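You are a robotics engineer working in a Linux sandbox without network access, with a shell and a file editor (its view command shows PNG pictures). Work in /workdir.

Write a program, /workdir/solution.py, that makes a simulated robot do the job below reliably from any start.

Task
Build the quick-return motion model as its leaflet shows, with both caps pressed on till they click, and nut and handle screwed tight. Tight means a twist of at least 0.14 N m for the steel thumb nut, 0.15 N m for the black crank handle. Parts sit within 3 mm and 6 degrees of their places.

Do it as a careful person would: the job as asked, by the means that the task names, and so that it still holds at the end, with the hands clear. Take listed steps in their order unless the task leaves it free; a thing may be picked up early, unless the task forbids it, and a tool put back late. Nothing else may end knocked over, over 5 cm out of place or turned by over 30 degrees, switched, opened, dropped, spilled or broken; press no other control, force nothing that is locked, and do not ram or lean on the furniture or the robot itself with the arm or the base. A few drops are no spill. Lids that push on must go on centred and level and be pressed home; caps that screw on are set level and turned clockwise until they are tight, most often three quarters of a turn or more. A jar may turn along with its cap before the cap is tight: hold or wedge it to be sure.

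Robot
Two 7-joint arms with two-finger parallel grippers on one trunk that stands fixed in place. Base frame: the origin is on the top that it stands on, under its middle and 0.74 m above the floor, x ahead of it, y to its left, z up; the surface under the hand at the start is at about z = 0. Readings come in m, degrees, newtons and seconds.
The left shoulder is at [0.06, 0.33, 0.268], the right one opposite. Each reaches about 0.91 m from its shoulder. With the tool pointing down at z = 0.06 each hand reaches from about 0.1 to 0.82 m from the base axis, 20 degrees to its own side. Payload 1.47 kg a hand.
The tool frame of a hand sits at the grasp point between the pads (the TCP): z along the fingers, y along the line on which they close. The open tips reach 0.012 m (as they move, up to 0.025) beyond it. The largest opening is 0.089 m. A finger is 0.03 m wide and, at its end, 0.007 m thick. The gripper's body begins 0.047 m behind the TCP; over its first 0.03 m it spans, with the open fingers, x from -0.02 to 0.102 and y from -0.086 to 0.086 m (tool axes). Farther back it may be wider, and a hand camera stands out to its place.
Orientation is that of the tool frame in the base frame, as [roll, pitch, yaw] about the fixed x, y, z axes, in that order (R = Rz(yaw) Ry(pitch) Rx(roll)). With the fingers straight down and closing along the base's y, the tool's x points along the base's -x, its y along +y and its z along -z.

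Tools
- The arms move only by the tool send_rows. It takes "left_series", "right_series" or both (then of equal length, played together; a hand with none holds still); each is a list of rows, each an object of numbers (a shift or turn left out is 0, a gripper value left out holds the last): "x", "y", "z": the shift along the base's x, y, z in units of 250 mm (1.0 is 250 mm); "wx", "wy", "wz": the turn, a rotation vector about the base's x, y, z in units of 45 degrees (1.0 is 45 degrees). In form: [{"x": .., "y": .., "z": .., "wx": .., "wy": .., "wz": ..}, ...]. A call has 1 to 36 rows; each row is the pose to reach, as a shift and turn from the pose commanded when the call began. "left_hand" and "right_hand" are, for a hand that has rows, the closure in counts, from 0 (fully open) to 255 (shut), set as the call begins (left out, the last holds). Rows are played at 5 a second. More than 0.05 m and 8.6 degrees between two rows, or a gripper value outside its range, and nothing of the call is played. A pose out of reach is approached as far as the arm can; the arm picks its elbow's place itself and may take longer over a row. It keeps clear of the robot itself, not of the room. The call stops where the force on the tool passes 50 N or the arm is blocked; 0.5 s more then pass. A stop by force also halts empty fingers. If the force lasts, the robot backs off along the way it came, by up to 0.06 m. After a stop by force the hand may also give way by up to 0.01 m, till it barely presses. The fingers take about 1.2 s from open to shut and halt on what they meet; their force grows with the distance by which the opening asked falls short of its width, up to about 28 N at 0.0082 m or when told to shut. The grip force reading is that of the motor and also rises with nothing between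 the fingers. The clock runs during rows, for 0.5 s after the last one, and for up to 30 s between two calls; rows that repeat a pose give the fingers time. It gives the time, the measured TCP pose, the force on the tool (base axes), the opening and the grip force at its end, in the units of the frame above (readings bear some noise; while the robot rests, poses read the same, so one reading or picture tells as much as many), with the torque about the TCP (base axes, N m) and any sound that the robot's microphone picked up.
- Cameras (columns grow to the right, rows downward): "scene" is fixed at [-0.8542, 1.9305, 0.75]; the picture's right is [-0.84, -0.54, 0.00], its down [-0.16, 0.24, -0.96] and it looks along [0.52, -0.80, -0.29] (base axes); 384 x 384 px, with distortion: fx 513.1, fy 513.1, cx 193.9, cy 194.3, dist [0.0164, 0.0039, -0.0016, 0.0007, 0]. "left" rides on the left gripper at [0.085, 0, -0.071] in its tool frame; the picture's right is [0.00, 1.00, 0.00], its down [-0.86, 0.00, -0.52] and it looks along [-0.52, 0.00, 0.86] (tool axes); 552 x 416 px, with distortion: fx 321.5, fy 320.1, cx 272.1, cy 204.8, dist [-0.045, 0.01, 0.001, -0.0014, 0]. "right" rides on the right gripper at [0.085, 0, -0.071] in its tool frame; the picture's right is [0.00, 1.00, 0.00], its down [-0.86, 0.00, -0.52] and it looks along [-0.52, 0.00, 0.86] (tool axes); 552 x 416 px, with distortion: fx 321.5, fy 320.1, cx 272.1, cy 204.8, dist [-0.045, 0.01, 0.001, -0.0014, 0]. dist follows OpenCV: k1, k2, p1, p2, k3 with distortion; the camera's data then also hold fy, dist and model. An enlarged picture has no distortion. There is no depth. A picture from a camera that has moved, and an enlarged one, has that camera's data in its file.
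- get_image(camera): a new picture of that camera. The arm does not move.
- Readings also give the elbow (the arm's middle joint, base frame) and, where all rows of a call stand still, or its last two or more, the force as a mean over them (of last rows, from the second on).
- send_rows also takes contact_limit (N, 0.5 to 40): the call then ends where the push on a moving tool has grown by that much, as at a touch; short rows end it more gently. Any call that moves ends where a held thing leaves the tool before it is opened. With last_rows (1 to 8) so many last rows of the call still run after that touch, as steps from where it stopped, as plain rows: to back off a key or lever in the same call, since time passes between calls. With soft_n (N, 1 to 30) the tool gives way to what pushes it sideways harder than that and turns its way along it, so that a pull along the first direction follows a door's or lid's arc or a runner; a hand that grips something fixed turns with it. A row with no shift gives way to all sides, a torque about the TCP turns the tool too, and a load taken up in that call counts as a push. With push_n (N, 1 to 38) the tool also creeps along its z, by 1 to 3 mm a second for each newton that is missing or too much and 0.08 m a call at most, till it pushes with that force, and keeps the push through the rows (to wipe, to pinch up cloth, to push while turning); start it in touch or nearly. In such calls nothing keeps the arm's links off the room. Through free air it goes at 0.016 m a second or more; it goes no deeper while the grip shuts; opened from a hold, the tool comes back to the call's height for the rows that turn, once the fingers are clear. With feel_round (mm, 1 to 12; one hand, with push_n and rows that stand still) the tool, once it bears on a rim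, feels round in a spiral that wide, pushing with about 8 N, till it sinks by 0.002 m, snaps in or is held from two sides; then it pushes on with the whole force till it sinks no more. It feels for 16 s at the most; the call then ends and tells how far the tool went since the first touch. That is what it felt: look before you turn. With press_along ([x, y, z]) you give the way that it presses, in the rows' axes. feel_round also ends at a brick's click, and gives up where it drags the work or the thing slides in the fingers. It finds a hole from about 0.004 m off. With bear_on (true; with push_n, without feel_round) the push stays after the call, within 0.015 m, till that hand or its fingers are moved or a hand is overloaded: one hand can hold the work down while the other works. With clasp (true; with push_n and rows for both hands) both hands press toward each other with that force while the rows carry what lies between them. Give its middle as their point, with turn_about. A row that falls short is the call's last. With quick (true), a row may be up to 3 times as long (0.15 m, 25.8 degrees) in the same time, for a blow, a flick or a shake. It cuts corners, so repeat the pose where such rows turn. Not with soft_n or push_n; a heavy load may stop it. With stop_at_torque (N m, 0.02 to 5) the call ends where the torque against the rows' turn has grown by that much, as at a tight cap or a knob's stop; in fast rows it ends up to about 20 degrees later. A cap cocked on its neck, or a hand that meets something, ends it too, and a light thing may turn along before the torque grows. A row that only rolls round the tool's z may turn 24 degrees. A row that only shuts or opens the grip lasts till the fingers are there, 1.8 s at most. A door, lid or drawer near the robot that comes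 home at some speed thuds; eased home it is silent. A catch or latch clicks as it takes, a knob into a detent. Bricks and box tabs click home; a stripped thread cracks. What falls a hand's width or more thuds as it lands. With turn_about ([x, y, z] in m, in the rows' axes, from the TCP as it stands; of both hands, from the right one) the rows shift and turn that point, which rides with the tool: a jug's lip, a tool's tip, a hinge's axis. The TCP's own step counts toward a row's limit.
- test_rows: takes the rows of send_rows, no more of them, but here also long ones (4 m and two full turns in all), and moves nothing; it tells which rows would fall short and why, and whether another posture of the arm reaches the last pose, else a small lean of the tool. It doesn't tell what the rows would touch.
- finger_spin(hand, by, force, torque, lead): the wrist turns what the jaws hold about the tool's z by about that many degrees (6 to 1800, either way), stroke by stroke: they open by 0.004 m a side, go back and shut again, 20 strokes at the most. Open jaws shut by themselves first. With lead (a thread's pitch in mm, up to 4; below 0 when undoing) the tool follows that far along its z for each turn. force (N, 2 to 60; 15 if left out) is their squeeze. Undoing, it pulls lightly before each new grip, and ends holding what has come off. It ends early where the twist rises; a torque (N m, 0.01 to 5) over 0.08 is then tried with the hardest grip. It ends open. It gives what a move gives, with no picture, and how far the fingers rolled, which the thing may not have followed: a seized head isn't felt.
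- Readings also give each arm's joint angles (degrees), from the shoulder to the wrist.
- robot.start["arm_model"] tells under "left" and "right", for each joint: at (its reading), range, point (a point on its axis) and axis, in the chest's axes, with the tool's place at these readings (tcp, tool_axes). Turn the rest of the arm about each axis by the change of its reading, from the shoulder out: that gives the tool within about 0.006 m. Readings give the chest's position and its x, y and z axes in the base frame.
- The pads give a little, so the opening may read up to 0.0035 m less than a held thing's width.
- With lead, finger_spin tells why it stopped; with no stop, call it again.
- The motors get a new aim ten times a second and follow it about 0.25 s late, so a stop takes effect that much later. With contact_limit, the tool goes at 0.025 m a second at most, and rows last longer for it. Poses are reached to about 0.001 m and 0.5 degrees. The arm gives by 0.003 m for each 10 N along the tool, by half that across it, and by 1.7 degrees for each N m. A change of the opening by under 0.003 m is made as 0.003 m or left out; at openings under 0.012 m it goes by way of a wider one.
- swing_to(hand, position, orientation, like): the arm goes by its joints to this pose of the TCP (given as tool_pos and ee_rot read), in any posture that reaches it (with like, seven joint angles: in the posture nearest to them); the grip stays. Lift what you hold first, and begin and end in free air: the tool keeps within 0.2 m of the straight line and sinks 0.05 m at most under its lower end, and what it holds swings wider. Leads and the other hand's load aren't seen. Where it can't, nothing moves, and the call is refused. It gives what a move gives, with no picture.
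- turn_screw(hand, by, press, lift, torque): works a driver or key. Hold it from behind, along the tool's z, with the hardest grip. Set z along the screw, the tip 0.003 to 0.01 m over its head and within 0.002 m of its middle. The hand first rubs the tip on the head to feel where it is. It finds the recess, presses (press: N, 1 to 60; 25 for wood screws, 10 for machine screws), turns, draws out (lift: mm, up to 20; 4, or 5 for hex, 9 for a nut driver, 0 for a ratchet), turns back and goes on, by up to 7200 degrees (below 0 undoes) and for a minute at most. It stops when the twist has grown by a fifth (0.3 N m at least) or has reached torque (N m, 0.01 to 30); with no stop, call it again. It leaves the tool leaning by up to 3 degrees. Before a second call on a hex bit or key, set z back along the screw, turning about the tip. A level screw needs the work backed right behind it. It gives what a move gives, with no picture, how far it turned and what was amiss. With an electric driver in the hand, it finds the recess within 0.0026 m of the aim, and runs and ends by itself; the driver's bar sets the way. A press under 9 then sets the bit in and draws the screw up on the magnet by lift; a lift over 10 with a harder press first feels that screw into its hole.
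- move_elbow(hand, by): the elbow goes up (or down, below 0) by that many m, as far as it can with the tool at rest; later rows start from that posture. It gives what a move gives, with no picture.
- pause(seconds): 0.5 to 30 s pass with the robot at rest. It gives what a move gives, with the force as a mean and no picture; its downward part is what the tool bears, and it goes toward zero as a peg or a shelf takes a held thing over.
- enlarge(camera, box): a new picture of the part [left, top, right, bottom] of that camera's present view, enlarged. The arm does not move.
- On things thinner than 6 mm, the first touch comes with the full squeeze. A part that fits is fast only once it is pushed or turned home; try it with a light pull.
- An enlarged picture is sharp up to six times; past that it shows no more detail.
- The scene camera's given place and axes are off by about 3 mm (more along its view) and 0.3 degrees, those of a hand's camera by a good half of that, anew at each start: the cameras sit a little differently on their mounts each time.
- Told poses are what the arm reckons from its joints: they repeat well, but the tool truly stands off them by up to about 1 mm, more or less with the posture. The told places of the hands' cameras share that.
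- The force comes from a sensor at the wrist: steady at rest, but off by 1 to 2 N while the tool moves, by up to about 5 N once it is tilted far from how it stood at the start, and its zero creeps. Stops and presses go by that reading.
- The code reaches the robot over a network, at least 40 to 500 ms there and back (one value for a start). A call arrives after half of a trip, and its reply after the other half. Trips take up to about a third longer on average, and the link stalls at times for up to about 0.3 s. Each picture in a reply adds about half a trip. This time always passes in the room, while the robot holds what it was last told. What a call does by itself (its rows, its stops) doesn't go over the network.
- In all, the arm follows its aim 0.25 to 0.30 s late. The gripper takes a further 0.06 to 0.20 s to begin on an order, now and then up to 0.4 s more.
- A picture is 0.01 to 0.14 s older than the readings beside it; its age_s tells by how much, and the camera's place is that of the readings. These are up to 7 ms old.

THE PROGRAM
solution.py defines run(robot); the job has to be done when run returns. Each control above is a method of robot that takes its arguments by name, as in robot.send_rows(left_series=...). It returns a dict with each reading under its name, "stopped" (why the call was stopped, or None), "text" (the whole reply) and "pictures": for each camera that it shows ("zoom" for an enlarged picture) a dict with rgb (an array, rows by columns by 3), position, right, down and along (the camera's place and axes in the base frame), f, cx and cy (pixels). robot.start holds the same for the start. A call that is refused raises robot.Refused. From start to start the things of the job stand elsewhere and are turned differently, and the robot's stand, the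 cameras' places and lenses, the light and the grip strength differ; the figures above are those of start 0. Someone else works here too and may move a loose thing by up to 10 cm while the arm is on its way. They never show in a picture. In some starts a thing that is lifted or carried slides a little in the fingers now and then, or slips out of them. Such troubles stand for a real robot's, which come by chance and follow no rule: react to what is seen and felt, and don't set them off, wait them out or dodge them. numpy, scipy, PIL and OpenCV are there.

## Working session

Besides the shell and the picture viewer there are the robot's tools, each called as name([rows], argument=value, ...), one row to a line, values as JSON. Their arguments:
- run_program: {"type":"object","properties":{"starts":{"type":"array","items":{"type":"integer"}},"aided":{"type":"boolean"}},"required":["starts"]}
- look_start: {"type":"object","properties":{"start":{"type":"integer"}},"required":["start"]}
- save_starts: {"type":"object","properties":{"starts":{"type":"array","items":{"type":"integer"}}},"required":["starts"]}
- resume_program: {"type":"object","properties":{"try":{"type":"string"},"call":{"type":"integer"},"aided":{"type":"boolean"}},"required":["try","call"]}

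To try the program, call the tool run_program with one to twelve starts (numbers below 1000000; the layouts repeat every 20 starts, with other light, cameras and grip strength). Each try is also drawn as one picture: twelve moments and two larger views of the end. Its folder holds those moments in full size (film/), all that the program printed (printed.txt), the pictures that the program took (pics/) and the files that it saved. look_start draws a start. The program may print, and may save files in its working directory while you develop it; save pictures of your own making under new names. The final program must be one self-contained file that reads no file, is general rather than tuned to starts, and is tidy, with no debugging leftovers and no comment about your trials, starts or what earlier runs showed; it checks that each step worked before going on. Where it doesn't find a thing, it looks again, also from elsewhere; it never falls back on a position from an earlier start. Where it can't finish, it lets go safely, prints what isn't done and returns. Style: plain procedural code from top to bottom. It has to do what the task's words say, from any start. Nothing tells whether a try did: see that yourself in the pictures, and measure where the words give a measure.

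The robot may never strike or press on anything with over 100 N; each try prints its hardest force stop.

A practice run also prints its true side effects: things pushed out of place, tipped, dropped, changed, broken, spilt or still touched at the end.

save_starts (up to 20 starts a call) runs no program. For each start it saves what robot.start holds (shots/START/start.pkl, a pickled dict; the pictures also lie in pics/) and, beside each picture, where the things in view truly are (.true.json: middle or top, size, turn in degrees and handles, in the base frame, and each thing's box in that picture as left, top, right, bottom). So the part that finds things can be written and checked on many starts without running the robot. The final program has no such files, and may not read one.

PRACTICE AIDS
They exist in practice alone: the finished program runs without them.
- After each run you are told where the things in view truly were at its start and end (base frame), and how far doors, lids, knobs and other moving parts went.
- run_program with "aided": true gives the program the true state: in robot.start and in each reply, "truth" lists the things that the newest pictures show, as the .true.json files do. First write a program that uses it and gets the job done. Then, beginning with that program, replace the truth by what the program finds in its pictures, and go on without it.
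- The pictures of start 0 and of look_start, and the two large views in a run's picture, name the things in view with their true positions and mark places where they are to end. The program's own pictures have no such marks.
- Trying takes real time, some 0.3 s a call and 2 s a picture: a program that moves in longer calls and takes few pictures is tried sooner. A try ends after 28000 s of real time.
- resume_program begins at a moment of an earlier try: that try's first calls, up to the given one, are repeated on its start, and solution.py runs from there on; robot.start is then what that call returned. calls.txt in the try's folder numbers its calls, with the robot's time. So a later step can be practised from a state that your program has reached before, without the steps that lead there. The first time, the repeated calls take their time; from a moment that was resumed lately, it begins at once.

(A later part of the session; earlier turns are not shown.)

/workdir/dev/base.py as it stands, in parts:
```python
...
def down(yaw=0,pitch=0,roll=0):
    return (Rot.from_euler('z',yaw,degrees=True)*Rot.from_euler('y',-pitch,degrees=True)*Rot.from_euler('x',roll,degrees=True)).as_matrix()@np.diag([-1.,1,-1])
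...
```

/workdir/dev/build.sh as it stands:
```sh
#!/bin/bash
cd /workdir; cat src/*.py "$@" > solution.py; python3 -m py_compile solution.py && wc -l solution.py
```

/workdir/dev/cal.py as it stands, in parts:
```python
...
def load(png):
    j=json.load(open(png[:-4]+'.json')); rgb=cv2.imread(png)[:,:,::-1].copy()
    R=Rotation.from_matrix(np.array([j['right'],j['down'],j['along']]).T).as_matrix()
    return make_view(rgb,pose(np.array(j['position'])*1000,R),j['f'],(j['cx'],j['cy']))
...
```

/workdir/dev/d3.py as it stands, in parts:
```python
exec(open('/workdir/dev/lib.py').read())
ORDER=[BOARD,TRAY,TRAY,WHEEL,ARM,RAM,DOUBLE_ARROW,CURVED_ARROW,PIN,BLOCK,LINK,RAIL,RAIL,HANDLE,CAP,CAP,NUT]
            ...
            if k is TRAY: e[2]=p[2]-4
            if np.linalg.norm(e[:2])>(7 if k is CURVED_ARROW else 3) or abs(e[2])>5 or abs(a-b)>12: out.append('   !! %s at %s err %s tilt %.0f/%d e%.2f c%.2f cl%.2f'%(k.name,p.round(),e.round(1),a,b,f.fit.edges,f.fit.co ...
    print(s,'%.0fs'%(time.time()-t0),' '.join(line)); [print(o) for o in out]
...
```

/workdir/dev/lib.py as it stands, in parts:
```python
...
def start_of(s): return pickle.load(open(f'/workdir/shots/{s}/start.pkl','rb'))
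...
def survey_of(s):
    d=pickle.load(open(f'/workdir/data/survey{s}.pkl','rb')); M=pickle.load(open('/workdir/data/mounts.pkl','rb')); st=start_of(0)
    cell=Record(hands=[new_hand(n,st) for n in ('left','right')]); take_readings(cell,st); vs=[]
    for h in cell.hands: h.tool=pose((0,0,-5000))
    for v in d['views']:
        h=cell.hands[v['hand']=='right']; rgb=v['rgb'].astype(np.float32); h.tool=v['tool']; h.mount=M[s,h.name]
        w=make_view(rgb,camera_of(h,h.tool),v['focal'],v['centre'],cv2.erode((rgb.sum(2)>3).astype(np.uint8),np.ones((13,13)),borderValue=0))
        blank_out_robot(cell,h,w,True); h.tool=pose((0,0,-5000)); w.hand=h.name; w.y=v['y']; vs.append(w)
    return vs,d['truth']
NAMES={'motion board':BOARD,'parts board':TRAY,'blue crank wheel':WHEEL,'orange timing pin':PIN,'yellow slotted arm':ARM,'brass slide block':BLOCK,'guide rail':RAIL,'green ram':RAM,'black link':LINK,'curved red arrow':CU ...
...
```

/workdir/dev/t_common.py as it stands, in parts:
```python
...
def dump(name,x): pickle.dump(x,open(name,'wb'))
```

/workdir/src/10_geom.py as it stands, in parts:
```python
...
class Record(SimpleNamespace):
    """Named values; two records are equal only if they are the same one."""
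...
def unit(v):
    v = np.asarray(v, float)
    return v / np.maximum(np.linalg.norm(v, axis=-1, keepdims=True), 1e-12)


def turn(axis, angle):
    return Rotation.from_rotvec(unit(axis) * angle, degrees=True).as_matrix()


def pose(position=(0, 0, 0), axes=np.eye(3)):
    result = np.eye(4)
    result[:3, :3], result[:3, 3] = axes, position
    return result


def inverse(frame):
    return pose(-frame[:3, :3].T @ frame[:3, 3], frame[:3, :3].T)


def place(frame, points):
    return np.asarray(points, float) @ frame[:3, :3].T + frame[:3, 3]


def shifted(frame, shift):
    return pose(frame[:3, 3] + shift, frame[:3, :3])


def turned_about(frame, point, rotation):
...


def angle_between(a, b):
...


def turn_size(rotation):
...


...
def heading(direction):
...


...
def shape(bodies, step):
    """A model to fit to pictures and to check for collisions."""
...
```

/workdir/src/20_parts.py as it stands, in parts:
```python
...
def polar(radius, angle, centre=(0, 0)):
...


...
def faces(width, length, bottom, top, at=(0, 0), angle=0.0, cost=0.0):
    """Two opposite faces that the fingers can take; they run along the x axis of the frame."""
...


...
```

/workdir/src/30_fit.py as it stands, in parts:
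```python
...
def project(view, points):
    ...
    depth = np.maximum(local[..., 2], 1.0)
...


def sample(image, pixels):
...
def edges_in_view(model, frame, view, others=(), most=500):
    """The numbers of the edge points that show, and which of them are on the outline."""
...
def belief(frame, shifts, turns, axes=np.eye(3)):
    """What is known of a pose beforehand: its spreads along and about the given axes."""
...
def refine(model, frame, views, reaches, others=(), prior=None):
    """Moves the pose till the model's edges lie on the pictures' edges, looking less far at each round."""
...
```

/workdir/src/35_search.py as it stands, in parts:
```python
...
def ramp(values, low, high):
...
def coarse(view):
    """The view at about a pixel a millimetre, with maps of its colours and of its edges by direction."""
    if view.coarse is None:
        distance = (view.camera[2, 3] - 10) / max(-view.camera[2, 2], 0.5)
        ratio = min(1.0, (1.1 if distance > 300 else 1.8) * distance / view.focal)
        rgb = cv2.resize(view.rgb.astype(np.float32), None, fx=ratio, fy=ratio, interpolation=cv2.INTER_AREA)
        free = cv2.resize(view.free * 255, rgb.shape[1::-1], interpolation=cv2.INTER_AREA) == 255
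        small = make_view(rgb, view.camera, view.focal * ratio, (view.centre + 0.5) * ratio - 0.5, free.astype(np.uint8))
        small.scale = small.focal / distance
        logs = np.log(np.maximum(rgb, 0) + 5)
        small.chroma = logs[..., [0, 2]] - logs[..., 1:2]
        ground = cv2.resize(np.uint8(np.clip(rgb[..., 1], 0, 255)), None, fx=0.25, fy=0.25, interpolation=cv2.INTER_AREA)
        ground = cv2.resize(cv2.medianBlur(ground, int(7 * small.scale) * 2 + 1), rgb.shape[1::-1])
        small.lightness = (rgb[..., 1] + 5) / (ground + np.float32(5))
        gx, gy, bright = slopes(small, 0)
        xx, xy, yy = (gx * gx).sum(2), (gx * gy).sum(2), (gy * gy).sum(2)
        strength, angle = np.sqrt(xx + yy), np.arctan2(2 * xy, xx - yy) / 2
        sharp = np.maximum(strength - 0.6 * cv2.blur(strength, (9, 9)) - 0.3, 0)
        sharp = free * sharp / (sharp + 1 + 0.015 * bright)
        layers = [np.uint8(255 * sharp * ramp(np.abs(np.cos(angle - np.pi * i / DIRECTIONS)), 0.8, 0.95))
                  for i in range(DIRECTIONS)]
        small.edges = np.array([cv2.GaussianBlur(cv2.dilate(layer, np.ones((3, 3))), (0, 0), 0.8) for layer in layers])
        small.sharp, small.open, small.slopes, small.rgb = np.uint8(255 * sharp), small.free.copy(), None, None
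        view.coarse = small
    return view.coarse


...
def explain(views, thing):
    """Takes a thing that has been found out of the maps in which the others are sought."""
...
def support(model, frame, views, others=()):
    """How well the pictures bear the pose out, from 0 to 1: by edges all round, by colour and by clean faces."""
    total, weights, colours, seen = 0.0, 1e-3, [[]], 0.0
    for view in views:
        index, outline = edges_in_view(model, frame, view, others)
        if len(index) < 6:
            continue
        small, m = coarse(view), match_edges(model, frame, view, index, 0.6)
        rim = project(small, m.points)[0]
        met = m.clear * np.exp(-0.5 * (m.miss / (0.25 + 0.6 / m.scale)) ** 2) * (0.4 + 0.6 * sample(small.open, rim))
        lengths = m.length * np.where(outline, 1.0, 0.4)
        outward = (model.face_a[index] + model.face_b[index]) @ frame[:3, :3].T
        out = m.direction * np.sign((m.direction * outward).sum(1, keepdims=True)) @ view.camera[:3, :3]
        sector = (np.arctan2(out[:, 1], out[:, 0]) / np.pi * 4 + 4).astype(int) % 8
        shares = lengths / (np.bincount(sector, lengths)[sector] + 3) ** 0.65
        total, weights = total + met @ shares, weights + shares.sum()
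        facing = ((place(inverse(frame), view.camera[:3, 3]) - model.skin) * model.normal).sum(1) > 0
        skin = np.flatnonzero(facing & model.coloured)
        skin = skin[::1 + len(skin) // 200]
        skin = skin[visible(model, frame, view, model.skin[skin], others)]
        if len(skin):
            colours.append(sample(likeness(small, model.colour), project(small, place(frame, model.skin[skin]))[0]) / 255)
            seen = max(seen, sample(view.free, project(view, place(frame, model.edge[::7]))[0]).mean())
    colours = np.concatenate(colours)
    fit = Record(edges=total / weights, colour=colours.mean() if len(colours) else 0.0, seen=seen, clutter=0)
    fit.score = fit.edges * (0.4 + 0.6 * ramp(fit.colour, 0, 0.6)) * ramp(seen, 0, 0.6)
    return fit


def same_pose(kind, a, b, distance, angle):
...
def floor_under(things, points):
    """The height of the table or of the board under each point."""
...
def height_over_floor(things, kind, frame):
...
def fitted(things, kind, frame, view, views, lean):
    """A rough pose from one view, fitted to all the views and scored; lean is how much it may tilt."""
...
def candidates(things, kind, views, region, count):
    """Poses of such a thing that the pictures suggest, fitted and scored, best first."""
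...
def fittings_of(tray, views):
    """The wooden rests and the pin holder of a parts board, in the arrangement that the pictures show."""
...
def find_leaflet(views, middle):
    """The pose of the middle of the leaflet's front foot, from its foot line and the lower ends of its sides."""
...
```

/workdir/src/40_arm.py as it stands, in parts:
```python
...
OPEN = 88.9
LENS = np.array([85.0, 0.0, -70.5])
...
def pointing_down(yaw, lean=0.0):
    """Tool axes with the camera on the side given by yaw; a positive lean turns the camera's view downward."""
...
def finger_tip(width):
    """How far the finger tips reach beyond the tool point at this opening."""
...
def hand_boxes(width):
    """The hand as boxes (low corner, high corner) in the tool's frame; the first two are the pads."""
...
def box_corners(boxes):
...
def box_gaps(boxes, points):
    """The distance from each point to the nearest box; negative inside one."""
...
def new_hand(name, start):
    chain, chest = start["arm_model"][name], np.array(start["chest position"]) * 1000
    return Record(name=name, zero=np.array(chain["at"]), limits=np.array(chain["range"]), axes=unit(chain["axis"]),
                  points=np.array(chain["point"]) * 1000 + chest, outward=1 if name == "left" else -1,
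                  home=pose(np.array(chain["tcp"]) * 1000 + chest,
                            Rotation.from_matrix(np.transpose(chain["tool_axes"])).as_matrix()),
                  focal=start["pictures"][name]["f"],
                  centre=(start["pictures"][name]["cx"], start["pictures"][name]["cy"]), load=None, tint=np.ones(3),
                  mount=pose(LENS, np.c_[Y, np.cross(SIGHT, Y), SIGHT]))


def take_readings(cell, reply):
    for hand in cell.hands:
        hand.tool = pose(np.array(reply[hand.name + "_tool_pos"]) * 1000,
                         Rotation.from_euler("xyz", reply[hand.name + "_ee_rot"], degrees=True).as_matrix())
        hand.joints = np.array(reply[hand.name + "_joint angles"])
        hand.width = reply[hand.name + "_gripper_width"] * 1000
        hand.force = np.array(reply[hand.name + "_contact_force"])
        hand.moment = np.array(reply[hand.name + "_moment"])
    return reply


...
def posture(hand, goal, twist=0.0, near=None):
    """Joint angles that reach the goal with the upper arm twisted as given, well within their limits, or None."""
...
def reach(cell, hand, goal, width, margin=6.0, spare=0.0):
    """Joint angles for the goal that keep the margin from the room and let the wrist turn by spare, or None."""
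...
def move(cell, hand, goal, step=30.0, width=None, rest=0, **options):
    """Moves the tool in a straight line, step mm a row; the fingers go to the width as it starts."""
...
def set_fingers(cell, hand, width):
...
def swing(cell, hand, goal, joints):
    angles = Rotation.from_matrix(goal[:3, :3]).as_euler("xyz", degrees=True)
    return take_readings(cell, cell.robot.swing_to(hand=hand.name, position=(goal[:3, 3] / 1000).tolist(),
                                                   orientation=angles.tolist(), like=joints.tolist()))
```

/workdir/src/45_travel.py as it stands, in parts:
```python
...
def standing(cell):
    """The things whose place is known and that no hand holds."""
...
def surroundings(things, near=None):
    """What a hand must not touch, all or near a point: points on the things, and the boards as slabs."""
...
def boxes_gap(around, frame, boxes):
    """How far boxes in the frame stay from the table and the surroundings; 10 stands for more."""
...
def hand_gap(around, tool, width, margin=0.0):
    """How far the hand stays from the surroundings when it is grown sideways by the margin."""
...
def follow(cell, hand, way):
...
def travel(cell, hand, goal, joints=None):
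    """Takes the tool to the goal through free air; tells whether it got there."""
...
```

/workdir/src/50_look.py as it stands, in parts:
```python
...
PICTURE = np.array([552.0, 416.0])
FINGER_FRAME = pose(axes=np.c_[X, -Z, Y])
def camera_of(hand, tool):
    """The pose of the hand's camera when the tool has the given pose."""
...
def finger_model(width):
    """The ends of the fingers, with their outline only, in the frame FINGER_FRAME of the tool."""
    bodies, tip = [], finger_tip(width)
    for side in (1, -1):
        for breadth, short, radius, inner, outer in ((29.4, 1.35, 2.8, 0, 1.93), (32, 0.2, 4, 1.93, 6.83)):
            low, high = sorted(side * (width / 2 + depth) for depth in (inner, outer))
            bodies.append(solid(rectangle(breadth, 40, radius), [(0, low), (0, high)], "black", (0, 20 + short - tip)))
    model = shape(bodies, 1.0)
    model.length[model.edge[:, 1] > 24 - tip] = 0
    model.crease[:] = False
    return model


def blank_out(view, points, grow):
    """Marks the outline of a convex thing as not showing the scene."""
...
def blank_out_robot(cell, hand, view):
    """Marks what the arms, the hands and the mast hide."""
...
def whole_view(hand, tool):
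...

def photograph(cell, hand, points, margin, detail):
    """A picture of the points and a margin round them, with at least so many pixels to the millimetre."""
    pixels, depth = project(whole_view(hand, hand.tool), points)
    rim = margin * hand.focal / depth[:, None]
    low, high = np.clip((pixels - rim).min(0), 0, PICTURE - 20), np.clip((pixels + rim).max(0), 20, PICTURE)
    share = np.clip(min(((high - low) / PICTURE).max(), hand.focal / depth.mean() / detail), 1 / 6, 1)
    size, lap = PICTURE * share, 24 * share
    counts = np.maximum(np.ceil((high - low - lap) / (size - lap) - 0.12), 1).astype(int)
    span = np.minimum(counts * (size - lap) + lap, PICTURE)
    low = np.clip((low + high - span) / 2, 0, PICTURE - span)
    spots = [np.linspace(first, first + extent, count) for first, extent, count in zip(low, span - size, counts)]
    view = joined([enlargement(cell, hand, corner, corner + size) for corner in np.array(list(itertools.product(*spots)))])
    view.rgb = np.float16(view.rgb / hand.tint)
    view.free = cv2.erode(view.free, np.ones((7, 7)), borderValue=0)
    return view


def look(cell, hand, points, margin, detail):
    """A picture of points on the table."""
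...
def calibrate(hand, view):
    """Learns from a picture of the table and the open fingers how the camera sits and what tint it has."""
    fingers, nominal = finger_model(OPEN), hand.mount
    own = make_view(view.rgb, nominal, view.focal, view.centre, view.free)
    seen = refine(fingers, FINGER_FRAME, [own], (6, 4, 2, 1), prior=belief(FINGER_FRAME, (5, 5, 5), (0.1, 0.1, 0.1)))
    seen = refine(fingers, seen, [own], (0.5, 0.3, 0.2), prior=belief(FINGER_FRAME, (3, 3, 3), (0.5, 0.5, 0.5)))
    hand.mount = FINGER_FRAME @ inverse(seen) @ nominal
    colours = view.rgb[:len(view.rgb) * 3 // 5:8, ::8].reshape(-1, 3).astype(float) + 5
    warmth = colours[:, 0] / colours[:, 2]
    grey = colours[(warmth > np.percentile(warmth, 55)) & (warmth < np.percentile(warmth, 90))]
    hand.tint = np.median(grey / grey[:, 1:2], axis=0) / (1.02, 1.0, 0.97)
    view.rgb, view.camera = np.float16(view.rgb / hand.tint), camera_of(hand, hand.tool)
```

View /workdir/start0/pics/000_scene.png

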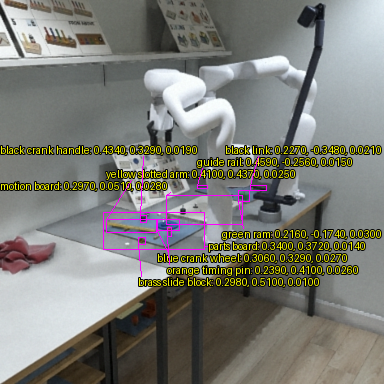

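```bash
cd /workdir && ls runs/ runs/003_start0/pics runs/004_start0/pics v | head -150
```

```text
runs/:
002_start1
003_start0
004_start0
005_start0
006_start0
007_start0
007_start1
007_start11
007_start17
008_start0
009_start20
009_start32
010_start20
010_start32
011_start20
012_start20
013_start20
013_start21
013_start22
013_start23
013_start24
013_start25
013_start26
013_start27
013_start28
013_start29
014_start30
014_start31
014_start32
014_start33
014_start34
014_start35
014_start36
014_start37
014_start38
014_start39

runs/003_start0/pics:
000_left.json
000_left.png
000_right.json
000_right.png
000_scene.json
000_scene.png
003_right.json
003_right.png
004_zoom.json
004_zoom.png
005_zoom.json
005_zoom.png
006_zoom.json
006_zoom.png
009_right.json
009_right.png
010_zoom.json
010_zoom.png
011_zoom.json
011_zoom.png
012_zoom.json
012_zoom.png
014_right.json
014_right.png
015_zoom.json
015_zoom.png
016_zoom.json
016_zoom.png
017_zoom.json
017_zoom.png

runs/004_start0/pics:
000_left.json
000_left.png
000_right.json
000_right.png
000_scene.json
000_scene.png
003_zoom.json
003_zoom.png
004_zoom.json
004_zoom.png
005_zoom.json
005_zoom.png
006_zoom.json
006_zoom.png
009_zoom.json
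009_zoom.png
011_right.json
011_right.png
012_zoom.json
012_zoom.png
013_zoom.json
013_zoom.png
014_zoom.json
014_zoom.png
015_zoom.json
015_zoom.png
016_zoom.json
016_zoom.png
017_zoom.json
017_zoom.png

v:
a.png
b.png
scenes.png
```

```bash
cd /workdir && python3 -c "
import cv2,numpy as np
ims=[cv2.imread(f'runs/004_start0/pics/{n}_zoom.png') for n in ('003','004','005','006')]
ims=[i[:416,:552] for i in ims]
cv2.imwrite('v/a.png',np.vstack([np.hstack(ims[:2]),np.hstack(ims[2:])]))"
```

```text
(no output)
```

View /workdir/v/a.png

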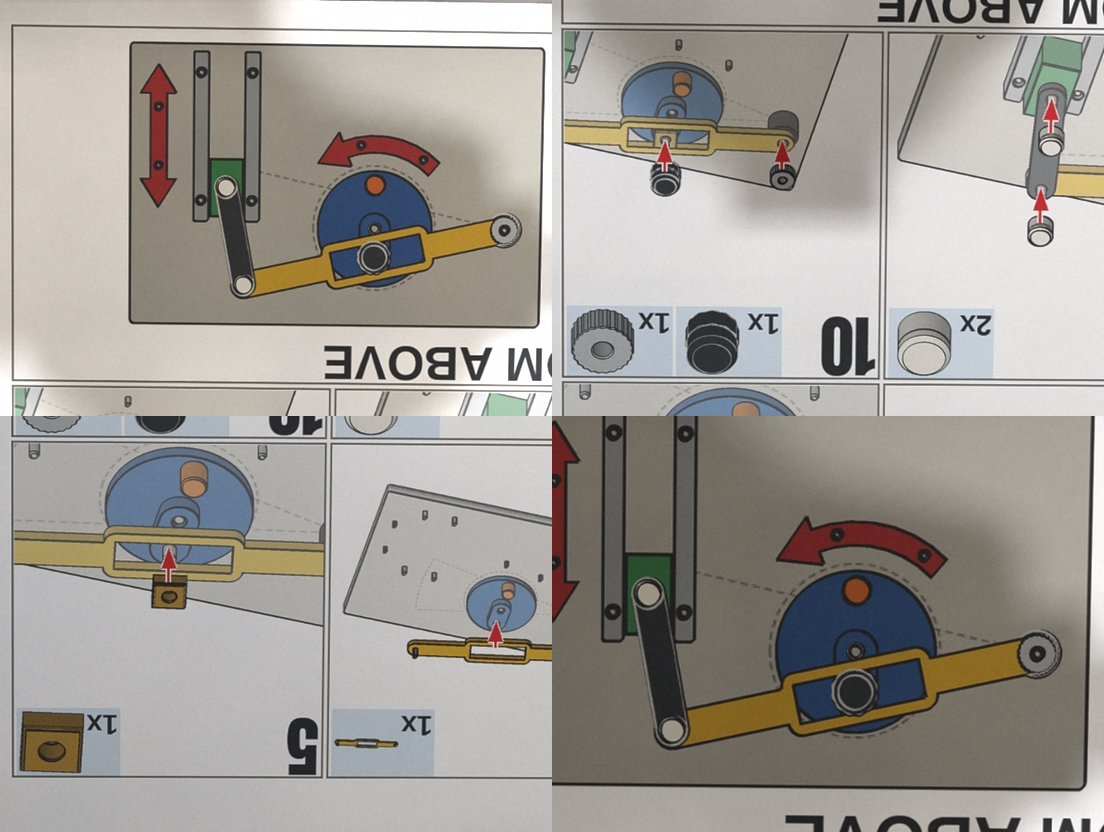

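```bash
cd /workdir && python3 - <<'E'
import pickle,numpy as np
for s in range(20,40):
    ts=pickle.load(open(f'data/survey{s}.pkl','rb'))['truth']
    b=[t for t in ts if t['name']=='motion board'][0]; tr=sorted([t for t in ts if t['name']=='parts board'],key=lambda t:t['centre'][1])
    lf=[t for t in ts if 'leaf' in t['name']]
    print(s%20,b['centre'][:2],b['yaw'],[(t['centre'][:2],t['yaw']) for t in tr],[l['centre'][:2] for l in lf], sorted({t['name'] for t in ts}) if s==20 else '')
E
```

```text
0 [0.297, 0.051] -91.0 [([0.321, -0.281], -97.0), ([0.34, 0.372], -91.0)] [] ['black crank handle', 'black link', 'blue crank wheel', 'brass slide block', 'curved red arrow', 'double red arrow', 'green ram', 'guide rail', 'motion board', 'orange timing pin', 'parts board', 'steel thumb nut', 'white push cap', 'yellow slotted arm']
1 [0.281, 0.054] -87.0 [([0.315, -0.274], -94.0), ([0.323, 0.41], -81.0)] [[0.624, 0.04]] 
2 [0.263, -0.013] -178.0 [([0.334, -0.297], -85.0), ([0.356, 0.325], -90.0)] [] 
3 [0.292, 0.062] 171.0 [([0.33, -0.266], -102.0), ([0.356, 0.375], -90.0)] [] 
4 [0.323, -0.036] -88.0 [([0.341, -0.36], -92.0), ([0.356, 0.275], -90.0)] [[0.63, -0.038]] 
5 [0.271, -0.044] -89.0 [([0.321, -0.36], -91.0), ([0.356, 0.319], -88.0)] [] 
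6 [0.326, -0.194] -94.0 [([0.356, -0.554], -94.0), ([0.356, 0.125], -90.0)] [[0.626, -0.19]] 
7 [0.322, -0.041] -173.0 [([0.356, -0.355], -90.0), ([0.317, 0.3], -95.0)] [[0.622, 0.019]] 
8 [0.254, -0.035] -178.0 [([0.338, -0.355], -91.0), ([0.356, 0.275], -90.0)] [] 
9 [0.311, -0.19] -90.0 [([0.356, -0.505], -90.0), ([0.356, 0.125], -90.0)] [] 
10 [0.246, -0.111] 0.0 [([0.356, -0.455], -90.0), ([0.356, 0.175], -90.0)] [] 
11 [0.302, -0.085] -92.0 [([0.311, -0.442], -85.0), ([0.33, 0.24], -85.0)] [[0.61, -0.137]] 
12 [0.321, 0.157] -90.0 [([0.344, -0.183], -87.0), ([0.333, 0.522], -91.0)] [] 
13 [0.316, -0.043] -87.0 [([0.356, -0.355], -90.0), ([0.356, 0.275], -90.0)] [[0.626, -0.04]] 
14 [0.311, -0.04] -90.0 [([0.356, -0.355], -90.0), ([0.356, 0.275], -90.0)] [] 
15 [0.279, -0.1] -90.0 [([0.349, -0.407], -89.0), ([0.349, 0.273], -93.0)] [[0.626, -0.09]] 
16 [0.285, -0.088] -85.0 [([0.356, -0.405], -90.0), ([0.356, 0.225], -90.0)] [[0.626, -0.09]] 
17 [0.293, -0.136] -91.0 [([0.323, -0.483], -98.0), ([0.315, 0.217], -97.0)] [[0.628, -0.074]] 
18 [0.325, -0.067] 3.0 [([0.328, -0.367], -80.0), ([0.309, 0.269], -90.0)] [[0.626, -0.032]] 
19 [0.287, -0.146] -92.0 [([0.356, -0.455], -90.0), ([0.318, 0.19], -101.0)] [[0.626, -0.14]] 
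```

```bash
cd /workdir && ls src && python3 - <<'E'
import re
def sub(f,a,b,n=1):
    s=open(f).read(); assert a in s,(f,a); open(f,'w').write(s.replace(a,b) if n==0 else s.replace(a,b,n))
sub('src/50_look.py','((29.4, 1.35, 2.8, 0, 1.93), (32, 0.2, 4, 1.93, 6.83))','((29.4, 1.45, 2.8, 0, 1.93), (32, 0.3, 4, 1.93, 6.83))')
sub('src/35_search.py',"        distance = (view.camera[2, 3] - 10) / max(-view.camera[2, 2], 0.5)\n        ratio = min(1.0, (1.1 if distance > 300 else 1.8) * distance / view.focal)","        ratio = min(1.0, (1.1 if view.distance > 300 else 1.8) * view.distance / view.focal)")
sub('src/35_search.py',"small.scale = small.focal / distance","small.scale = small.focal / view.distance")
sub('src/35_search.py',", seen=seen, clutter=0)",", seen=seen)")
sub('src/35_search.py',"from 0 to 1: by edges all round, by colour and by clean faces.","from 0 to 1: by edges all round and by colour.")
sub('src/50_look.py',"    view.rgb = np.float16(view.rgb / hand.tint)\n    view.free","    view.rgb, view.distance = np.float16(view.rgb / hand.tint), depth.mean()\n    view.free")
sub('src/40_arm.py',"load=None, tint=np.ones(3),","load=None, tint=np.ones(3),\n                  calibrated=False,")
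sub('src/50_look.py',"    view.rgb, view.camera = np.float16(view.rgb / hand.tint), camera_of(hand, hand.tool)","    view.rgb, view.camera, hand.calibrated = np.float16(view.rgb / hand.tint), camera_of(hand, hand.tool), True")
sub('dev/lib.py',"blank_out_robot(cell,h,w,True);","h.width=OPEN; w.distance=420; blank_out_robot(cell,h,w);")
E
cat > src/55_stock.py <<'E'


# ---------------------------------------------------------------- knowing where things are

PARTS = (WHEEL, ARM, RAM, DOUBLE_ARROW, CURVED_ARROW, PIN, BLOCK, LINK, RAIL, RAIL, HANDLE, CAP, CAP, NUT)
SURE = 0.33


def new_cell(robot):
    cell = Record(robot=robot, hands=[new_hand(name, robot.start) for name in ("left", "right")], wall=-450.0,
                  leaflet=pose((515, 0, 0)), leaflet_reach=700.0, middle=0.0,
                  board=Record(kind=BOARD, pose=None, placed=False),
                  things=[Record(kind=kind, pose=None, placed=False) for kind in PARTS])
    cell.things.append(cell.board)
    take_readings(cell, robot.start)
    return cell


def middle_of(thing):
    return place(thing.pose, thing.kind.model.centre)


def holder_of(cell, thing):
    return next((hand for hand in cell.hands if hand.load is thing), None)


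def hands_by_distance(cell, point):
    return sorted(cell.hands, key=lambda hand: np.linalg.norm(point - hand.points[0]) + 400 * (hand.load is not None))


def viewpoint(target, yaw, slant, distance, aim=8.0):
    """The tool's pose for seeing the target from the side given by yaw, aim degrees above the picture's middle."""
    axes = pointing_down(yaw, 31 - aim - slant)
    return pose(target + distance * turn(Z, yaw) @ turn(Y, slant) @ Z - axes @ LENS, axes)


def overview(cell, hand, x, y, yaw=0.0):
    """A list with a picture of the table round a point, or an empty one if the hand can't get there."""
    if not travel(cell, hand, viewpoint(np.array([x, y, 0]), yaw, 0, 420, 0)):
        return []
    view = photograph(cell, hand, place(pose((x, y, 0), turn(Z, yaw)), [(-230, -200, 0), (210, 200, 0)]), 0, 2.2)
    if not hand.calibrated:
        calibrate(hand, view)
    blank_out_robot(cell, hand, view)
    return [view]


def overviews(cell, spots):
    views = []
    for x, y, yaw in spots:
        for hand in sorted(cell.hands, key=lambda hand: -y * hand.outward):
            picture = overview(cell, hand, x, y, yaw)
            views += picture
            if picture:
                break
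    return views


def on_table(cell, points):
    """Which points lie where a loose part can be: not under the leaflet, the walls or the robot's feet."""
    local = place(inverse(cell.leaflet), points)
    feet = np.min([np.linalg.norm((points - hand.points[0])[:, :2], axis=1) for hand in cell.hands], axis=0)
    return (((local[:, 0] < -7) | (np.abs(local[:, 1]) > cell.leaflet_reach)) & (points[:, 0] > -100) & (feet > 62)
            & (points[:, 0] < 725) & (points[:, 1] > cell.wall) & (points[:, 1] < cell.middle + 750))


def move_board(cell, frame):
    """Takes a new pose for the motion board; what has been put on it goes along."""
    for thing in cell.things:
        if thing.placed:
            thing.pose = frame @ inverse(cell.board.pose) @ thing.pose
    cell.board.pose = frame


def find_board(cell, views):
    found = candidates([], BOARD, views, lambda points: (points[:, 0] > 120) & (points[:, 0] < 560), 3)
    if found and found[0].fit.score > 0.25:
        move_board(cell, found[0].pose)
    return bool(found) and found[0].fit.score > 0.25


def take_stock(cell):
    """Looks over the table and finds the boards, the leaflet and, roughly, the parts."""
    views = []
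    for x, yaw, offsets in ((380, 0, (-330, 330, -110, 110)), (320, 25, (-220, 220, 0))):
        views += overviews(cell, [(x, y, yaw) for y in offsets])
        if find_board(cell, views):
            break
    else:
        return False
    explain(views, cell.board)
    cell.middle = cell.board.pose[1, 3]
    cell.wall = cell.middle - 630
    views += overviews(cell, [(380, y, 0) for y in cell.middle + np.array([-400, 400]) if abs(y) > 430])
    for side in (-1, 1):
        found = candidates([], TRAY, views, lambda points: (points[:, 0] > 200) & (points[:, 0] < 500)
                           & ((points[:, 1] - cell.middle) * side > 170), 4)
        if found and found[0].fit.score > 0.25:
            for thing in [found[0]] + fittings_of(found[0], views):
                cell.things.append(thing)
                explain(views, thing)
    cell.leaflet, cell.leaflet_reach = find_leaflet(views, cell.middle), LEAFLET_WIDTH / 2 + 25

    def region(points):
        return (on_table(cell, points) & (points[:, 0] > 120) & (points[:, 0] < 590)
                & (np.abs(points[:, 1] - cell.middle) < 600) & (floor_under(standing(cell), points) < BOARD_TOP))

    for kind, parts in itertools.groupby(cell.things[:len(PARTS)], lambda thing: thing.kind):
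        for thing, lead in zip(parts, leads(cell, kind, views, region)):
            thing.pose = lead.pose
            explain(views, thing)
    return True


def leads(cell, kind, views, region):
    """The likeliest poses of such a thing, each at another place."""
    found = []
    for lead in candidates(standing(cell), kind, views, region, 8):
        if lead.fit.score > 0.12 and all(np.linalg.norm(middle_of(lead) - middle_of(other)) > 12 for other in found):
            found.append(lead)
    return found


def in_sight(thing, views):
    points = place(thing.pose, thing.kind.cloud[::20])
    return [view for view in views if sample(view.free, project(view, points)[0]).mean() > 0.1]


def account_for_others(cell, sought, views):
    """Fits the other known things to the views, and takes those that are borne out off the search."""
    for thing in standing(cell):
        near = in_sight(thing, views) if thing is not sought else []
        if near and not thing.kind.fixed and not thing.placed:
            frame = refine(thing.kind.model, thing.pose, near, (3, 1.5, 0.7), prior=belief(thing.pose, (3, 3, 2), (3, 3, 5)))
            if support(thing.kind.model, frame, near).score < SURE:
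                continue
            thing.pose = frame
        if near:
            explain(near, thing)


def close_views(cell, points, margin, detail, across=None):
    """Pictures of the points from above and from a slant; across is the direction to have level in them."""
    centre = (points.min(0) + points.max(0)) / 2
    for hand in hands_by_distance(cell, centre):
        radial = heading(centre - hand.points[0])
        for yaw in sorted(radial + np.arange(-150, 151, 30), key=lambda yaw: abs(yaw - radial) + (
                0 if across is None else 200 * abs(turn(Z, yaw)[:, 0] @ across))):
            stops = [viewpoint(centre, yaw, slant, 210) for slant in (2, 34)]
            if all(reach(cell, hand, stop, hand.width) is not None for stop in stops):
                views = [look(cell, hand, points, margin, detail) for stop in stops if travel(cell, hand, stop)]
                if len(views) == 2:
                    return views
    return []


def inspect(cell, thing):
    """Looks closely at the place where the part is thought to be; tells whether it is there."""
    kind, centre = thing.kind, middle_of(thing)
    views = close_views(cell, place(thing.pose, kind.cloud[::10]), 32, 3.5,
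                        thing.pose[:3, 0] if kind.model.radius > 45 else None)
    if not views:
        return False
    account_for_others(cell, thing, views)
    found = candidates(standing(cell), kind, views, lambda points: np.linalg.norm((points - centre)[:, :2], axis=1) < 30, 6)
    best = max(found + [fitted(standing(cell), kind, thing.pose, views[0], views, 20)], key=lambda lead: lead.fit.score)
    if best.fit.score > SURE:
        thing.pose = best.pose
    return best.fit.score > SURE


def locate(cell, thing):
    """Measures where a loose part is; looks ever more widely if it isn't where it was last seen."""
    last = thing.pose
    if last is not None and inspect(cell, thing):
        return True
    x, y = (380, cell.middle) if last is None else place(last, thing.kind.model.centre)[:2]
    for spots in ([(np.clip(x + 30, 270, 480), y, 0)],
                  [(380, cell.middle + y, 0) for y in (-400, -140, 140, 400)],
                  [(x, cell.middle + y, yaw) for x, yaw in ((290, 30), (500, -30)) for y in (-420, -210, 0, 250, 520)]):
        views, thing.pose = overviews(cell, spots), None
        account_for_others(cell, thing, views)
        for lead in leads(cell, thing.kind, views, functools.partial(on_table, cell))[:3]:
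            thing.pose = lead.pose
            if inspect(cell, thing):
                return True
    thing.pose = None
    return False
E
cat > src/60_grasp.py <<'E'


# ---------------------------------------------------------------- choosing grasps

HOVER = 45.0
OPENINGS = ((18, 3.0, 0.0), (11, 1.5, 0.5), (7, 0.3, 1.3))


def tilt_of(frame):
    """How far a thing leans from upright."""
    return angle_between(frame[:3, 2], Z)


def lean_of(tool):
    """How far the tool leans from pointing down."""
    return 180 - tilt_of(tool)


def grasps_of(kind):
    """Ways to hold such a thing: the tool's poses in its frame, the widths between the pads and the costs."""
    if kind.grasps is None:
        offsets = np.array(list(itertools.product((0, -5, 5, -9, 9), [0], (0.5, 1.5, 2.5, 3.5, 4.5, 6, 8, 11, 14))))
        frames, widths, costs = [], [], []
        for face, side, pitch in itertools.product(kind.grips, (0, 180), range(0, 360, 15)):
            axes = pointing_down(side, pitch)
            spots = (face.spots @ axes)[None] + offsets[:, None] * (1, 1, -1)
            cover = (ramp(np.abs(spots[..., 0]), 15.7, 13.7) * ramp(spots[..., 2], -0.7, -2.7)).mean(1)
            for offset, share in zip(offsets[cover > 0.25], cover[cover > 0.25]):
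                frames.append(face.frame @ pose(axes @ (-offset[0], 0, offset[2] - finger_tip(face.width)), axes))
                widths.append(face.width)
                costs.append(face.cost + 2 * (1 - share) + abs(offset[0]) / 15 + abs(offset[2] - 7) / 30)
        kind.grasps = np.array(frames), np.array(widths), np.array(costs)
    return kind.grasps


def reach_checker(cell):
    """A test of whether a hand can take a pose, which remembers its answers for poses that are nearly the same."""
    known = {}

    def can_reach(hand, tool, width, spare=0.0):
        key = (hand.name, spare, *np.round(tool[:3, 3] / 25), *np.round(tool[:3, :2].ravel() * 8))
        if key not in known:
            known[key] = all(reach(cell, hand, tool @ pose((0, 0, -back)), width, spare=spare) is not None
                             for back in (0, HOVER))
        return known[key]

    return can_reach


def wrist_cost(hand, tool):
    """How awkward the tool's direction is for the arm."""
    outward = unit((tool[:3, 3] - hand.points[0]) * (1, 1, 0))
    far = np.linalg.norm(place(tool, (0, 0, -247)) - hand.points[0])
    return angle_between(tool[:3, 0] * (1, 1, 0), outward) / 250 + lean_of(tool) / 40 + max(far - 480, 0) / 300


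def seating(hand, kind, in_hand, width, seat, around, can_reach):
    """The best way to bring a part that is held like this to its seat, or None.

    It tells how the part is turned (alike) and how far above the seat the fingers have to let go (short).
    """
    tools = [seat.pose @ alike @ inverse(in_hand) for alike in kind.alike]
    best = None
    for cost, number in sorted((wrist_cost(hand, tool), i) for i, tool in enumerate(tools) if lean_of(tool) < seat.lean):
        if best is not None and best.cost < cost + 0.2:
            break
        short = next((rise for rise in range(seat.short + 1)
                      if hand_gap(around, shifted(tools[number], rise * Z), width + 9, 0.5) > 0.7), None)
        if short is not None and (best is None or cost + 0.2 * short < best.cost) and \
                can_reach(hand, tools[number], width + 9, seat.spare):
            best = Record(cost=cost + 0.2 * short, alike=kind.alike[number], short=short)
    return best


def free_spot(cell, thing):
    """The point on the table or a parts board, near the motion board, that has the most room for the thing."""
    others = [other for other in standing(cell) if other is not thing]
    points = np.array(list(itertools.product(range(230, 461, 10), cell.middle + np.arange(-430, 431, 10), [0])), float)
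    points[:, 2] = floor_under(others, points)
    clutter = np.vstack([surroundings(others).points, place(cell.leaflet, np.linspace(-240, 240, 50)[:, None] * Y)])
    room = cKDTree(clutter[:, :2]).query(points[:, :2])[0] - (thing.kind.model.radius - 15)
    merit = np.minimum(room, 60) - np.abs(points[:, 1] - cell.middle) / 25 - np.abs(points[:, 0] - 370) / 15
    return points[np.argmax(merit - 1000 * (points[:, 2] > TRAY_TOP))]


def laying(hand, kind, in_hand, width, tilt, spot, around, can_reach):
    """The best way to put a part that is held like this down on the spot so that it comes to rest at the tilt."""
    outward, ways = unit((spot - hand.points[0]) * (1, 1, 0)), []
    for lean in range(-45, 66, 5):
        axes = pointing_down(0, lean) @ in_hand[:3, :3]
        off = abs(angle_between(axes[:, 2], Z) - tilt)
        if off < 26:
            tool = pose(-pointing_down(0, lean) @ place(in_hand, kind.model.centre), pointing_down(0, lean))
            part = place(tool @ in_hand, kind.cloud)[:, 2].min()
            fingers = place(tool, box_corners(hand_boxes(round(width))))[..., 2].min() + 1.6 * abs(np.sin(np.radians(2 * lean)))
            fall = max(0.0, part - fingers + 1)
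            for yaw in heading(outward) + np.arange(-150, 151, 30) if fall < 6 else ():
                turned = pose(spot + Z * (fall - part), turn(Z, yaw)) @ tool
                awkward = angle_between((turned @ in_hand)[:3, 2], -outward) / 120 if tilt else 0
                ways.append(Record(cost=off / 20 + fall / 3 + awkward + wrist_cost(hand, turned), tool=turned))
    return next((way for way in sorted(ways, key=lambda way: way.cost)[:25]
                 if hand_gap(around, shifted(way.tool, 4 * Z), width + 12, 2) > 1.5 and can_reach(hand, way.tool, width + 12)),
                None)


def opening_for(thing, frame, width, around, tier):
    """Whether the hand can come in and close on the thing with the opening and the margin of the tier."""
    extra, margin, _ = OPENINGS[tier]
    own, tool = place(inverse(frame), thing.kind.cloud), thing.pose @ frame
    return (hand_gap(around, tool, width) > 1.2
            and all(hand_gap(around, tool @ pose((0, 0, -back)), width + extra, margin) > 1.2 for back in (0, 15, 35))
            and box_gaps(hand_boxes(round(width + 2)), own).min() > 0.2)


def choose_grasp(cell, thing, usable, purpose, can_reach):
    """The cheapest grasp among the usable ones; purpose(hand, in_hand, width) gives what comes of it, or None."""
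    frames, widths, costs = grasps_of(thing.kind)
    tools = thing.pose @ frames
    numbers = np.flatnonzero(usable & (tools[:, 2, 2] < -0.35) & (np.abs(tools[:, 2, 1]) < 0.72))
    around = surroundings([other for other in standing(cell) if other is not thing], middle_of(thing))
    options = sorted((costs[i] + wrist_cost(hand, tools[i]), i, side) for i in numbers
                     for side, hand in enumerate(cell.hands)
                     if hand.load is None and np.linalg.norm(tools[i, :3, 3] - hand.points[0]) < 820)
    best, least = None, 0.0
    for cost, i, side in options:
        if best is not None and cost + least > best.cost - 0.1:
            break
        hand = cell.hands[side]
        if not opening_for(thing, frames[i], widths[i], around, len(OPENINGS) - 1):
            continue
        extra, _, penalty = next(OPENINGS[tier] for tier in range(len(OPENINGS))
                                 if opening_for(thing, frames[i], widths[i], around, tier))
        if (best is None or cost + penalty + least < best.cost) and can_reach(hand, tools[i], widths[i] + extra):
            sequel = purpose(hand, inverse(frames[i]), widths[i])
            if sequel is not None and (best is None or cost + penalty + sequel.cost < best.cost):
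                least = 0.5 * sequel.cost
                best = Record(cost=cost + penalty + sequel.cost, hand=hand, frame=frames[i], width=widths[i],
                              opening=widths[i] + extra)
    return best


def next_rest(kind, frame):
    """The tilt at which to put a part down that can't go to its seat as it lies."""
    tilt = min(tilt_of(frame), 180 - tilt_of(frame)) if kind.flips else tilt_of(frame)
    return 90 if tilt > 125 or (kind is PIN and tilt > 45) else 0


def plan_pick(cell, thing, seat):
    """A grasp that lets the part go to its seat, or else one that lets it be put down in a better way."""
    kind, can_reach = thing.kind, reach_checker(cell)
    others = [other for other in standing(cell) if other is not thing]
    frames = grasps_of(kind)[0]
    upright = np.abs(frames[:, 2, 2]) if kind.flips else -frames[:, 2, 2]
    around = surroundings(others, seat.pose[:3, 3])
    plan = choose_grasp(cell, thing, upright > np.cos(np.radians(seat.lean)),
                        lambda hand, in_hand, width: seating(hand, kind, in_hand, width, seat, around, can_reach), can_reach)
    if plan is None:
        spot, tilt = free_spot(cell, thing), next_rest(kind, thing.pose)
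        around = surroundings(others, spot)
        pitch = np.degrees(np.arccos(np.clip(upright, -1, 1)))
        plan = choose_grasp(cell, thing, np.abs(pitch - tilt) < 91,
                            lambda hand, in_hand, width: laying(hand, kind, in_hand, width, tilt, spot, around, can_reach),
                            can_reach)
    return plan
E
cat > src/65_handle.py <<'E'


# ---------------------------------------------------------------- picking up and putting down

def adjust(cell, hand, goal):
    """A small, exact move by the joints."""
    joints = posture(hand, goal, near=hand.joints)
    return joints is not None and follow(cell, hand, [(goal, joints)])


def advance(cell, hand, goal, slow, force):
    """Goes straight to the goal, the last slow mm gently, till the force is met; tells how much is left."""
    way = goal[:3, 3] - hand.tool[:3, 3]
    reply = {"stopped": None}
    if np.linalg.norm(way) > slow + 3:
        reply = move(cell, hand, shifted(goal, -slow * unit(way)), 4, contact_limit=force)
    if not reply["stopped"]:
        move(cell, hand, goal, 1, contact_limit=force)
    return (goal[:3, 3] - hand.tool[:3, 3]) @ unit(way)


def let_go(cell, hand, width):
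    set_fingers(cell, hand, width)
    if hand.load is not None:
        hand.load.pose, hand.load = hand.tool @ hand.in_hand, None


def withdraw(cell, hand, distance=HOVER):
    move(cell, hand, hand.tool @ pose((0, 0, -distance)), 12)


def still_holds(cell, hand):
    """Whether the part is still between the fingers; if not, it counts as lying under them."""
    if hand.load is not None and abs(hand.width - hand.grip_width) > 4:
        thing = hand.load
        let_go(cell, hand, OPEN)
        thing.pose = shifted(thing.pose, -Z * height_over_floor(standing(cell), thing.kind, thing.pose))
    return hand.load is not None


def measure_load(cell, hand):
    """Measures from a picture how the part sits between the fingers; tells whether it is held."""
    if not still_holds(cell, hand):
        return False
    model, width = hand.load.kind.model, round(hand.grip_width)
    points = place(hand.in_hand, hand.load.kind.cloud[::10])
    view = photograph(cell, hand, place(hand.tool, points[np.abs(points[:, 0]) < 80]), 7, 4.5)
    view.camera, view.covers = hand.mount, [(finger_model(width), FINGER_FRAME)]
    for box in hand_boxes(width)[2:8]:
        blank_out(view, box_corners(box), 1)

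    def fit_from(guess, reaches, shifts, turns):
        frame = refine(model, guess, [view], reaches, prior=belief(guess, shifts, turns))
        return support(model, frame, [view]).edges, frame

    merit, best = fit_from(hand.in_hand, (1.5, 0.7, 0.4, 0.25), (2, 0.4, 0.6), (0.7, 1.5, 0.7))
    pads = Z * (finger_tip(width) - 5)
    for shift, pitch in itertools.product((-3, 0, 3), (-12, 0, 12) if merit < 0.45 else (0,)):
        guess = shifted(turned_about(hand.in_hand, pads, turn(Y, pitch)), shift * X)
        other, frame = fit_from(guess, (3, 1.5, 0.7, 0.4, 0.25), (4, 0.5, 3), (1.5, 10, 1.5))
        if other > merit + 0.04:
            merit, best = other - 0.03, frame
    hand.in_hand = best
    return True


def pick(cell, thing, plan):
    """Takes the part up as planned; tells whether the hand holds it."""
    hand, model, back = plan.hand, thing.kind.model, pose((0, 0, -HOVER))
    if not travel(cell, hand, thing.pose @ plan.frame @ back):
        return False
    points = place(thing.pose, thing.kind.cloud[::10])
    view = look(cell, hand, points[np.linalg.norm(points - hand.tool[:3, 3], axis=1) < 110], 10, 4)
    frame = refine(model, thing.pose, [view], (2.5, 1.2, 0.6, 0.3), prior=belief(thing.pose, (2, 2, 0.4), (1, 1, 2)))
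    if support(model, frame, [view]).edges < 0.25:
        return False
    thing.pose, goal = frame, frame @ plan.frame
    set_fingers(cell, hand, plan.opening)
    left = advance(cell, hand, goal, 6, 5) if adjust(cell, hand, goal @ back) else HOVER
    if left < 3:
        if abs(hand.force[2]) > 2.5:
            withdraw(cell, hand, 1)
        missed = place(inverse(hand.tool), goal[:3, 3]) * (1, 0, 1)
        set_fingers(cell, hand, 0)
        if -5 < hand.width - plan.width < 2:
            hand.load, hand.in_hand, hand.grip_width = thing, pose(missed) @ inverse(plan.frame), hand.width
            move(cell, hand, shifted(hand.tool, 25 * Z), 3)
            move(cell, hand, shifted(hand.tool, 55 * Z), 12)
            return measure_load(cell, hand)
        set_fingers(cell, hand, plan.opening)
    withdraw(cell, hand)
    set_fingers(cell, hand, OPEN)
    return False


def put_down(cell, hand):
    """Puts the held part down on a free spot, turned toward upright as far as the hand can; tells whether it could."""
    thing, width, can_reach = hand.load, hand.grip_width, reach_checker(cell)
    spot = free_spot(cell, thing)
    around = surroundings(standing(cell), spot)
    for tilt in (0, 90, 180)[thing.kind is PIN:]:
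        for alike in thing.kind.alike[::len(thing.kind.alike) // 2] if thing.kind.flips else [np.eye(4)]:
            way = laying(hand, thing.kind, hand.in_hand @ alike, width, tilt, spot, around, can_reach)
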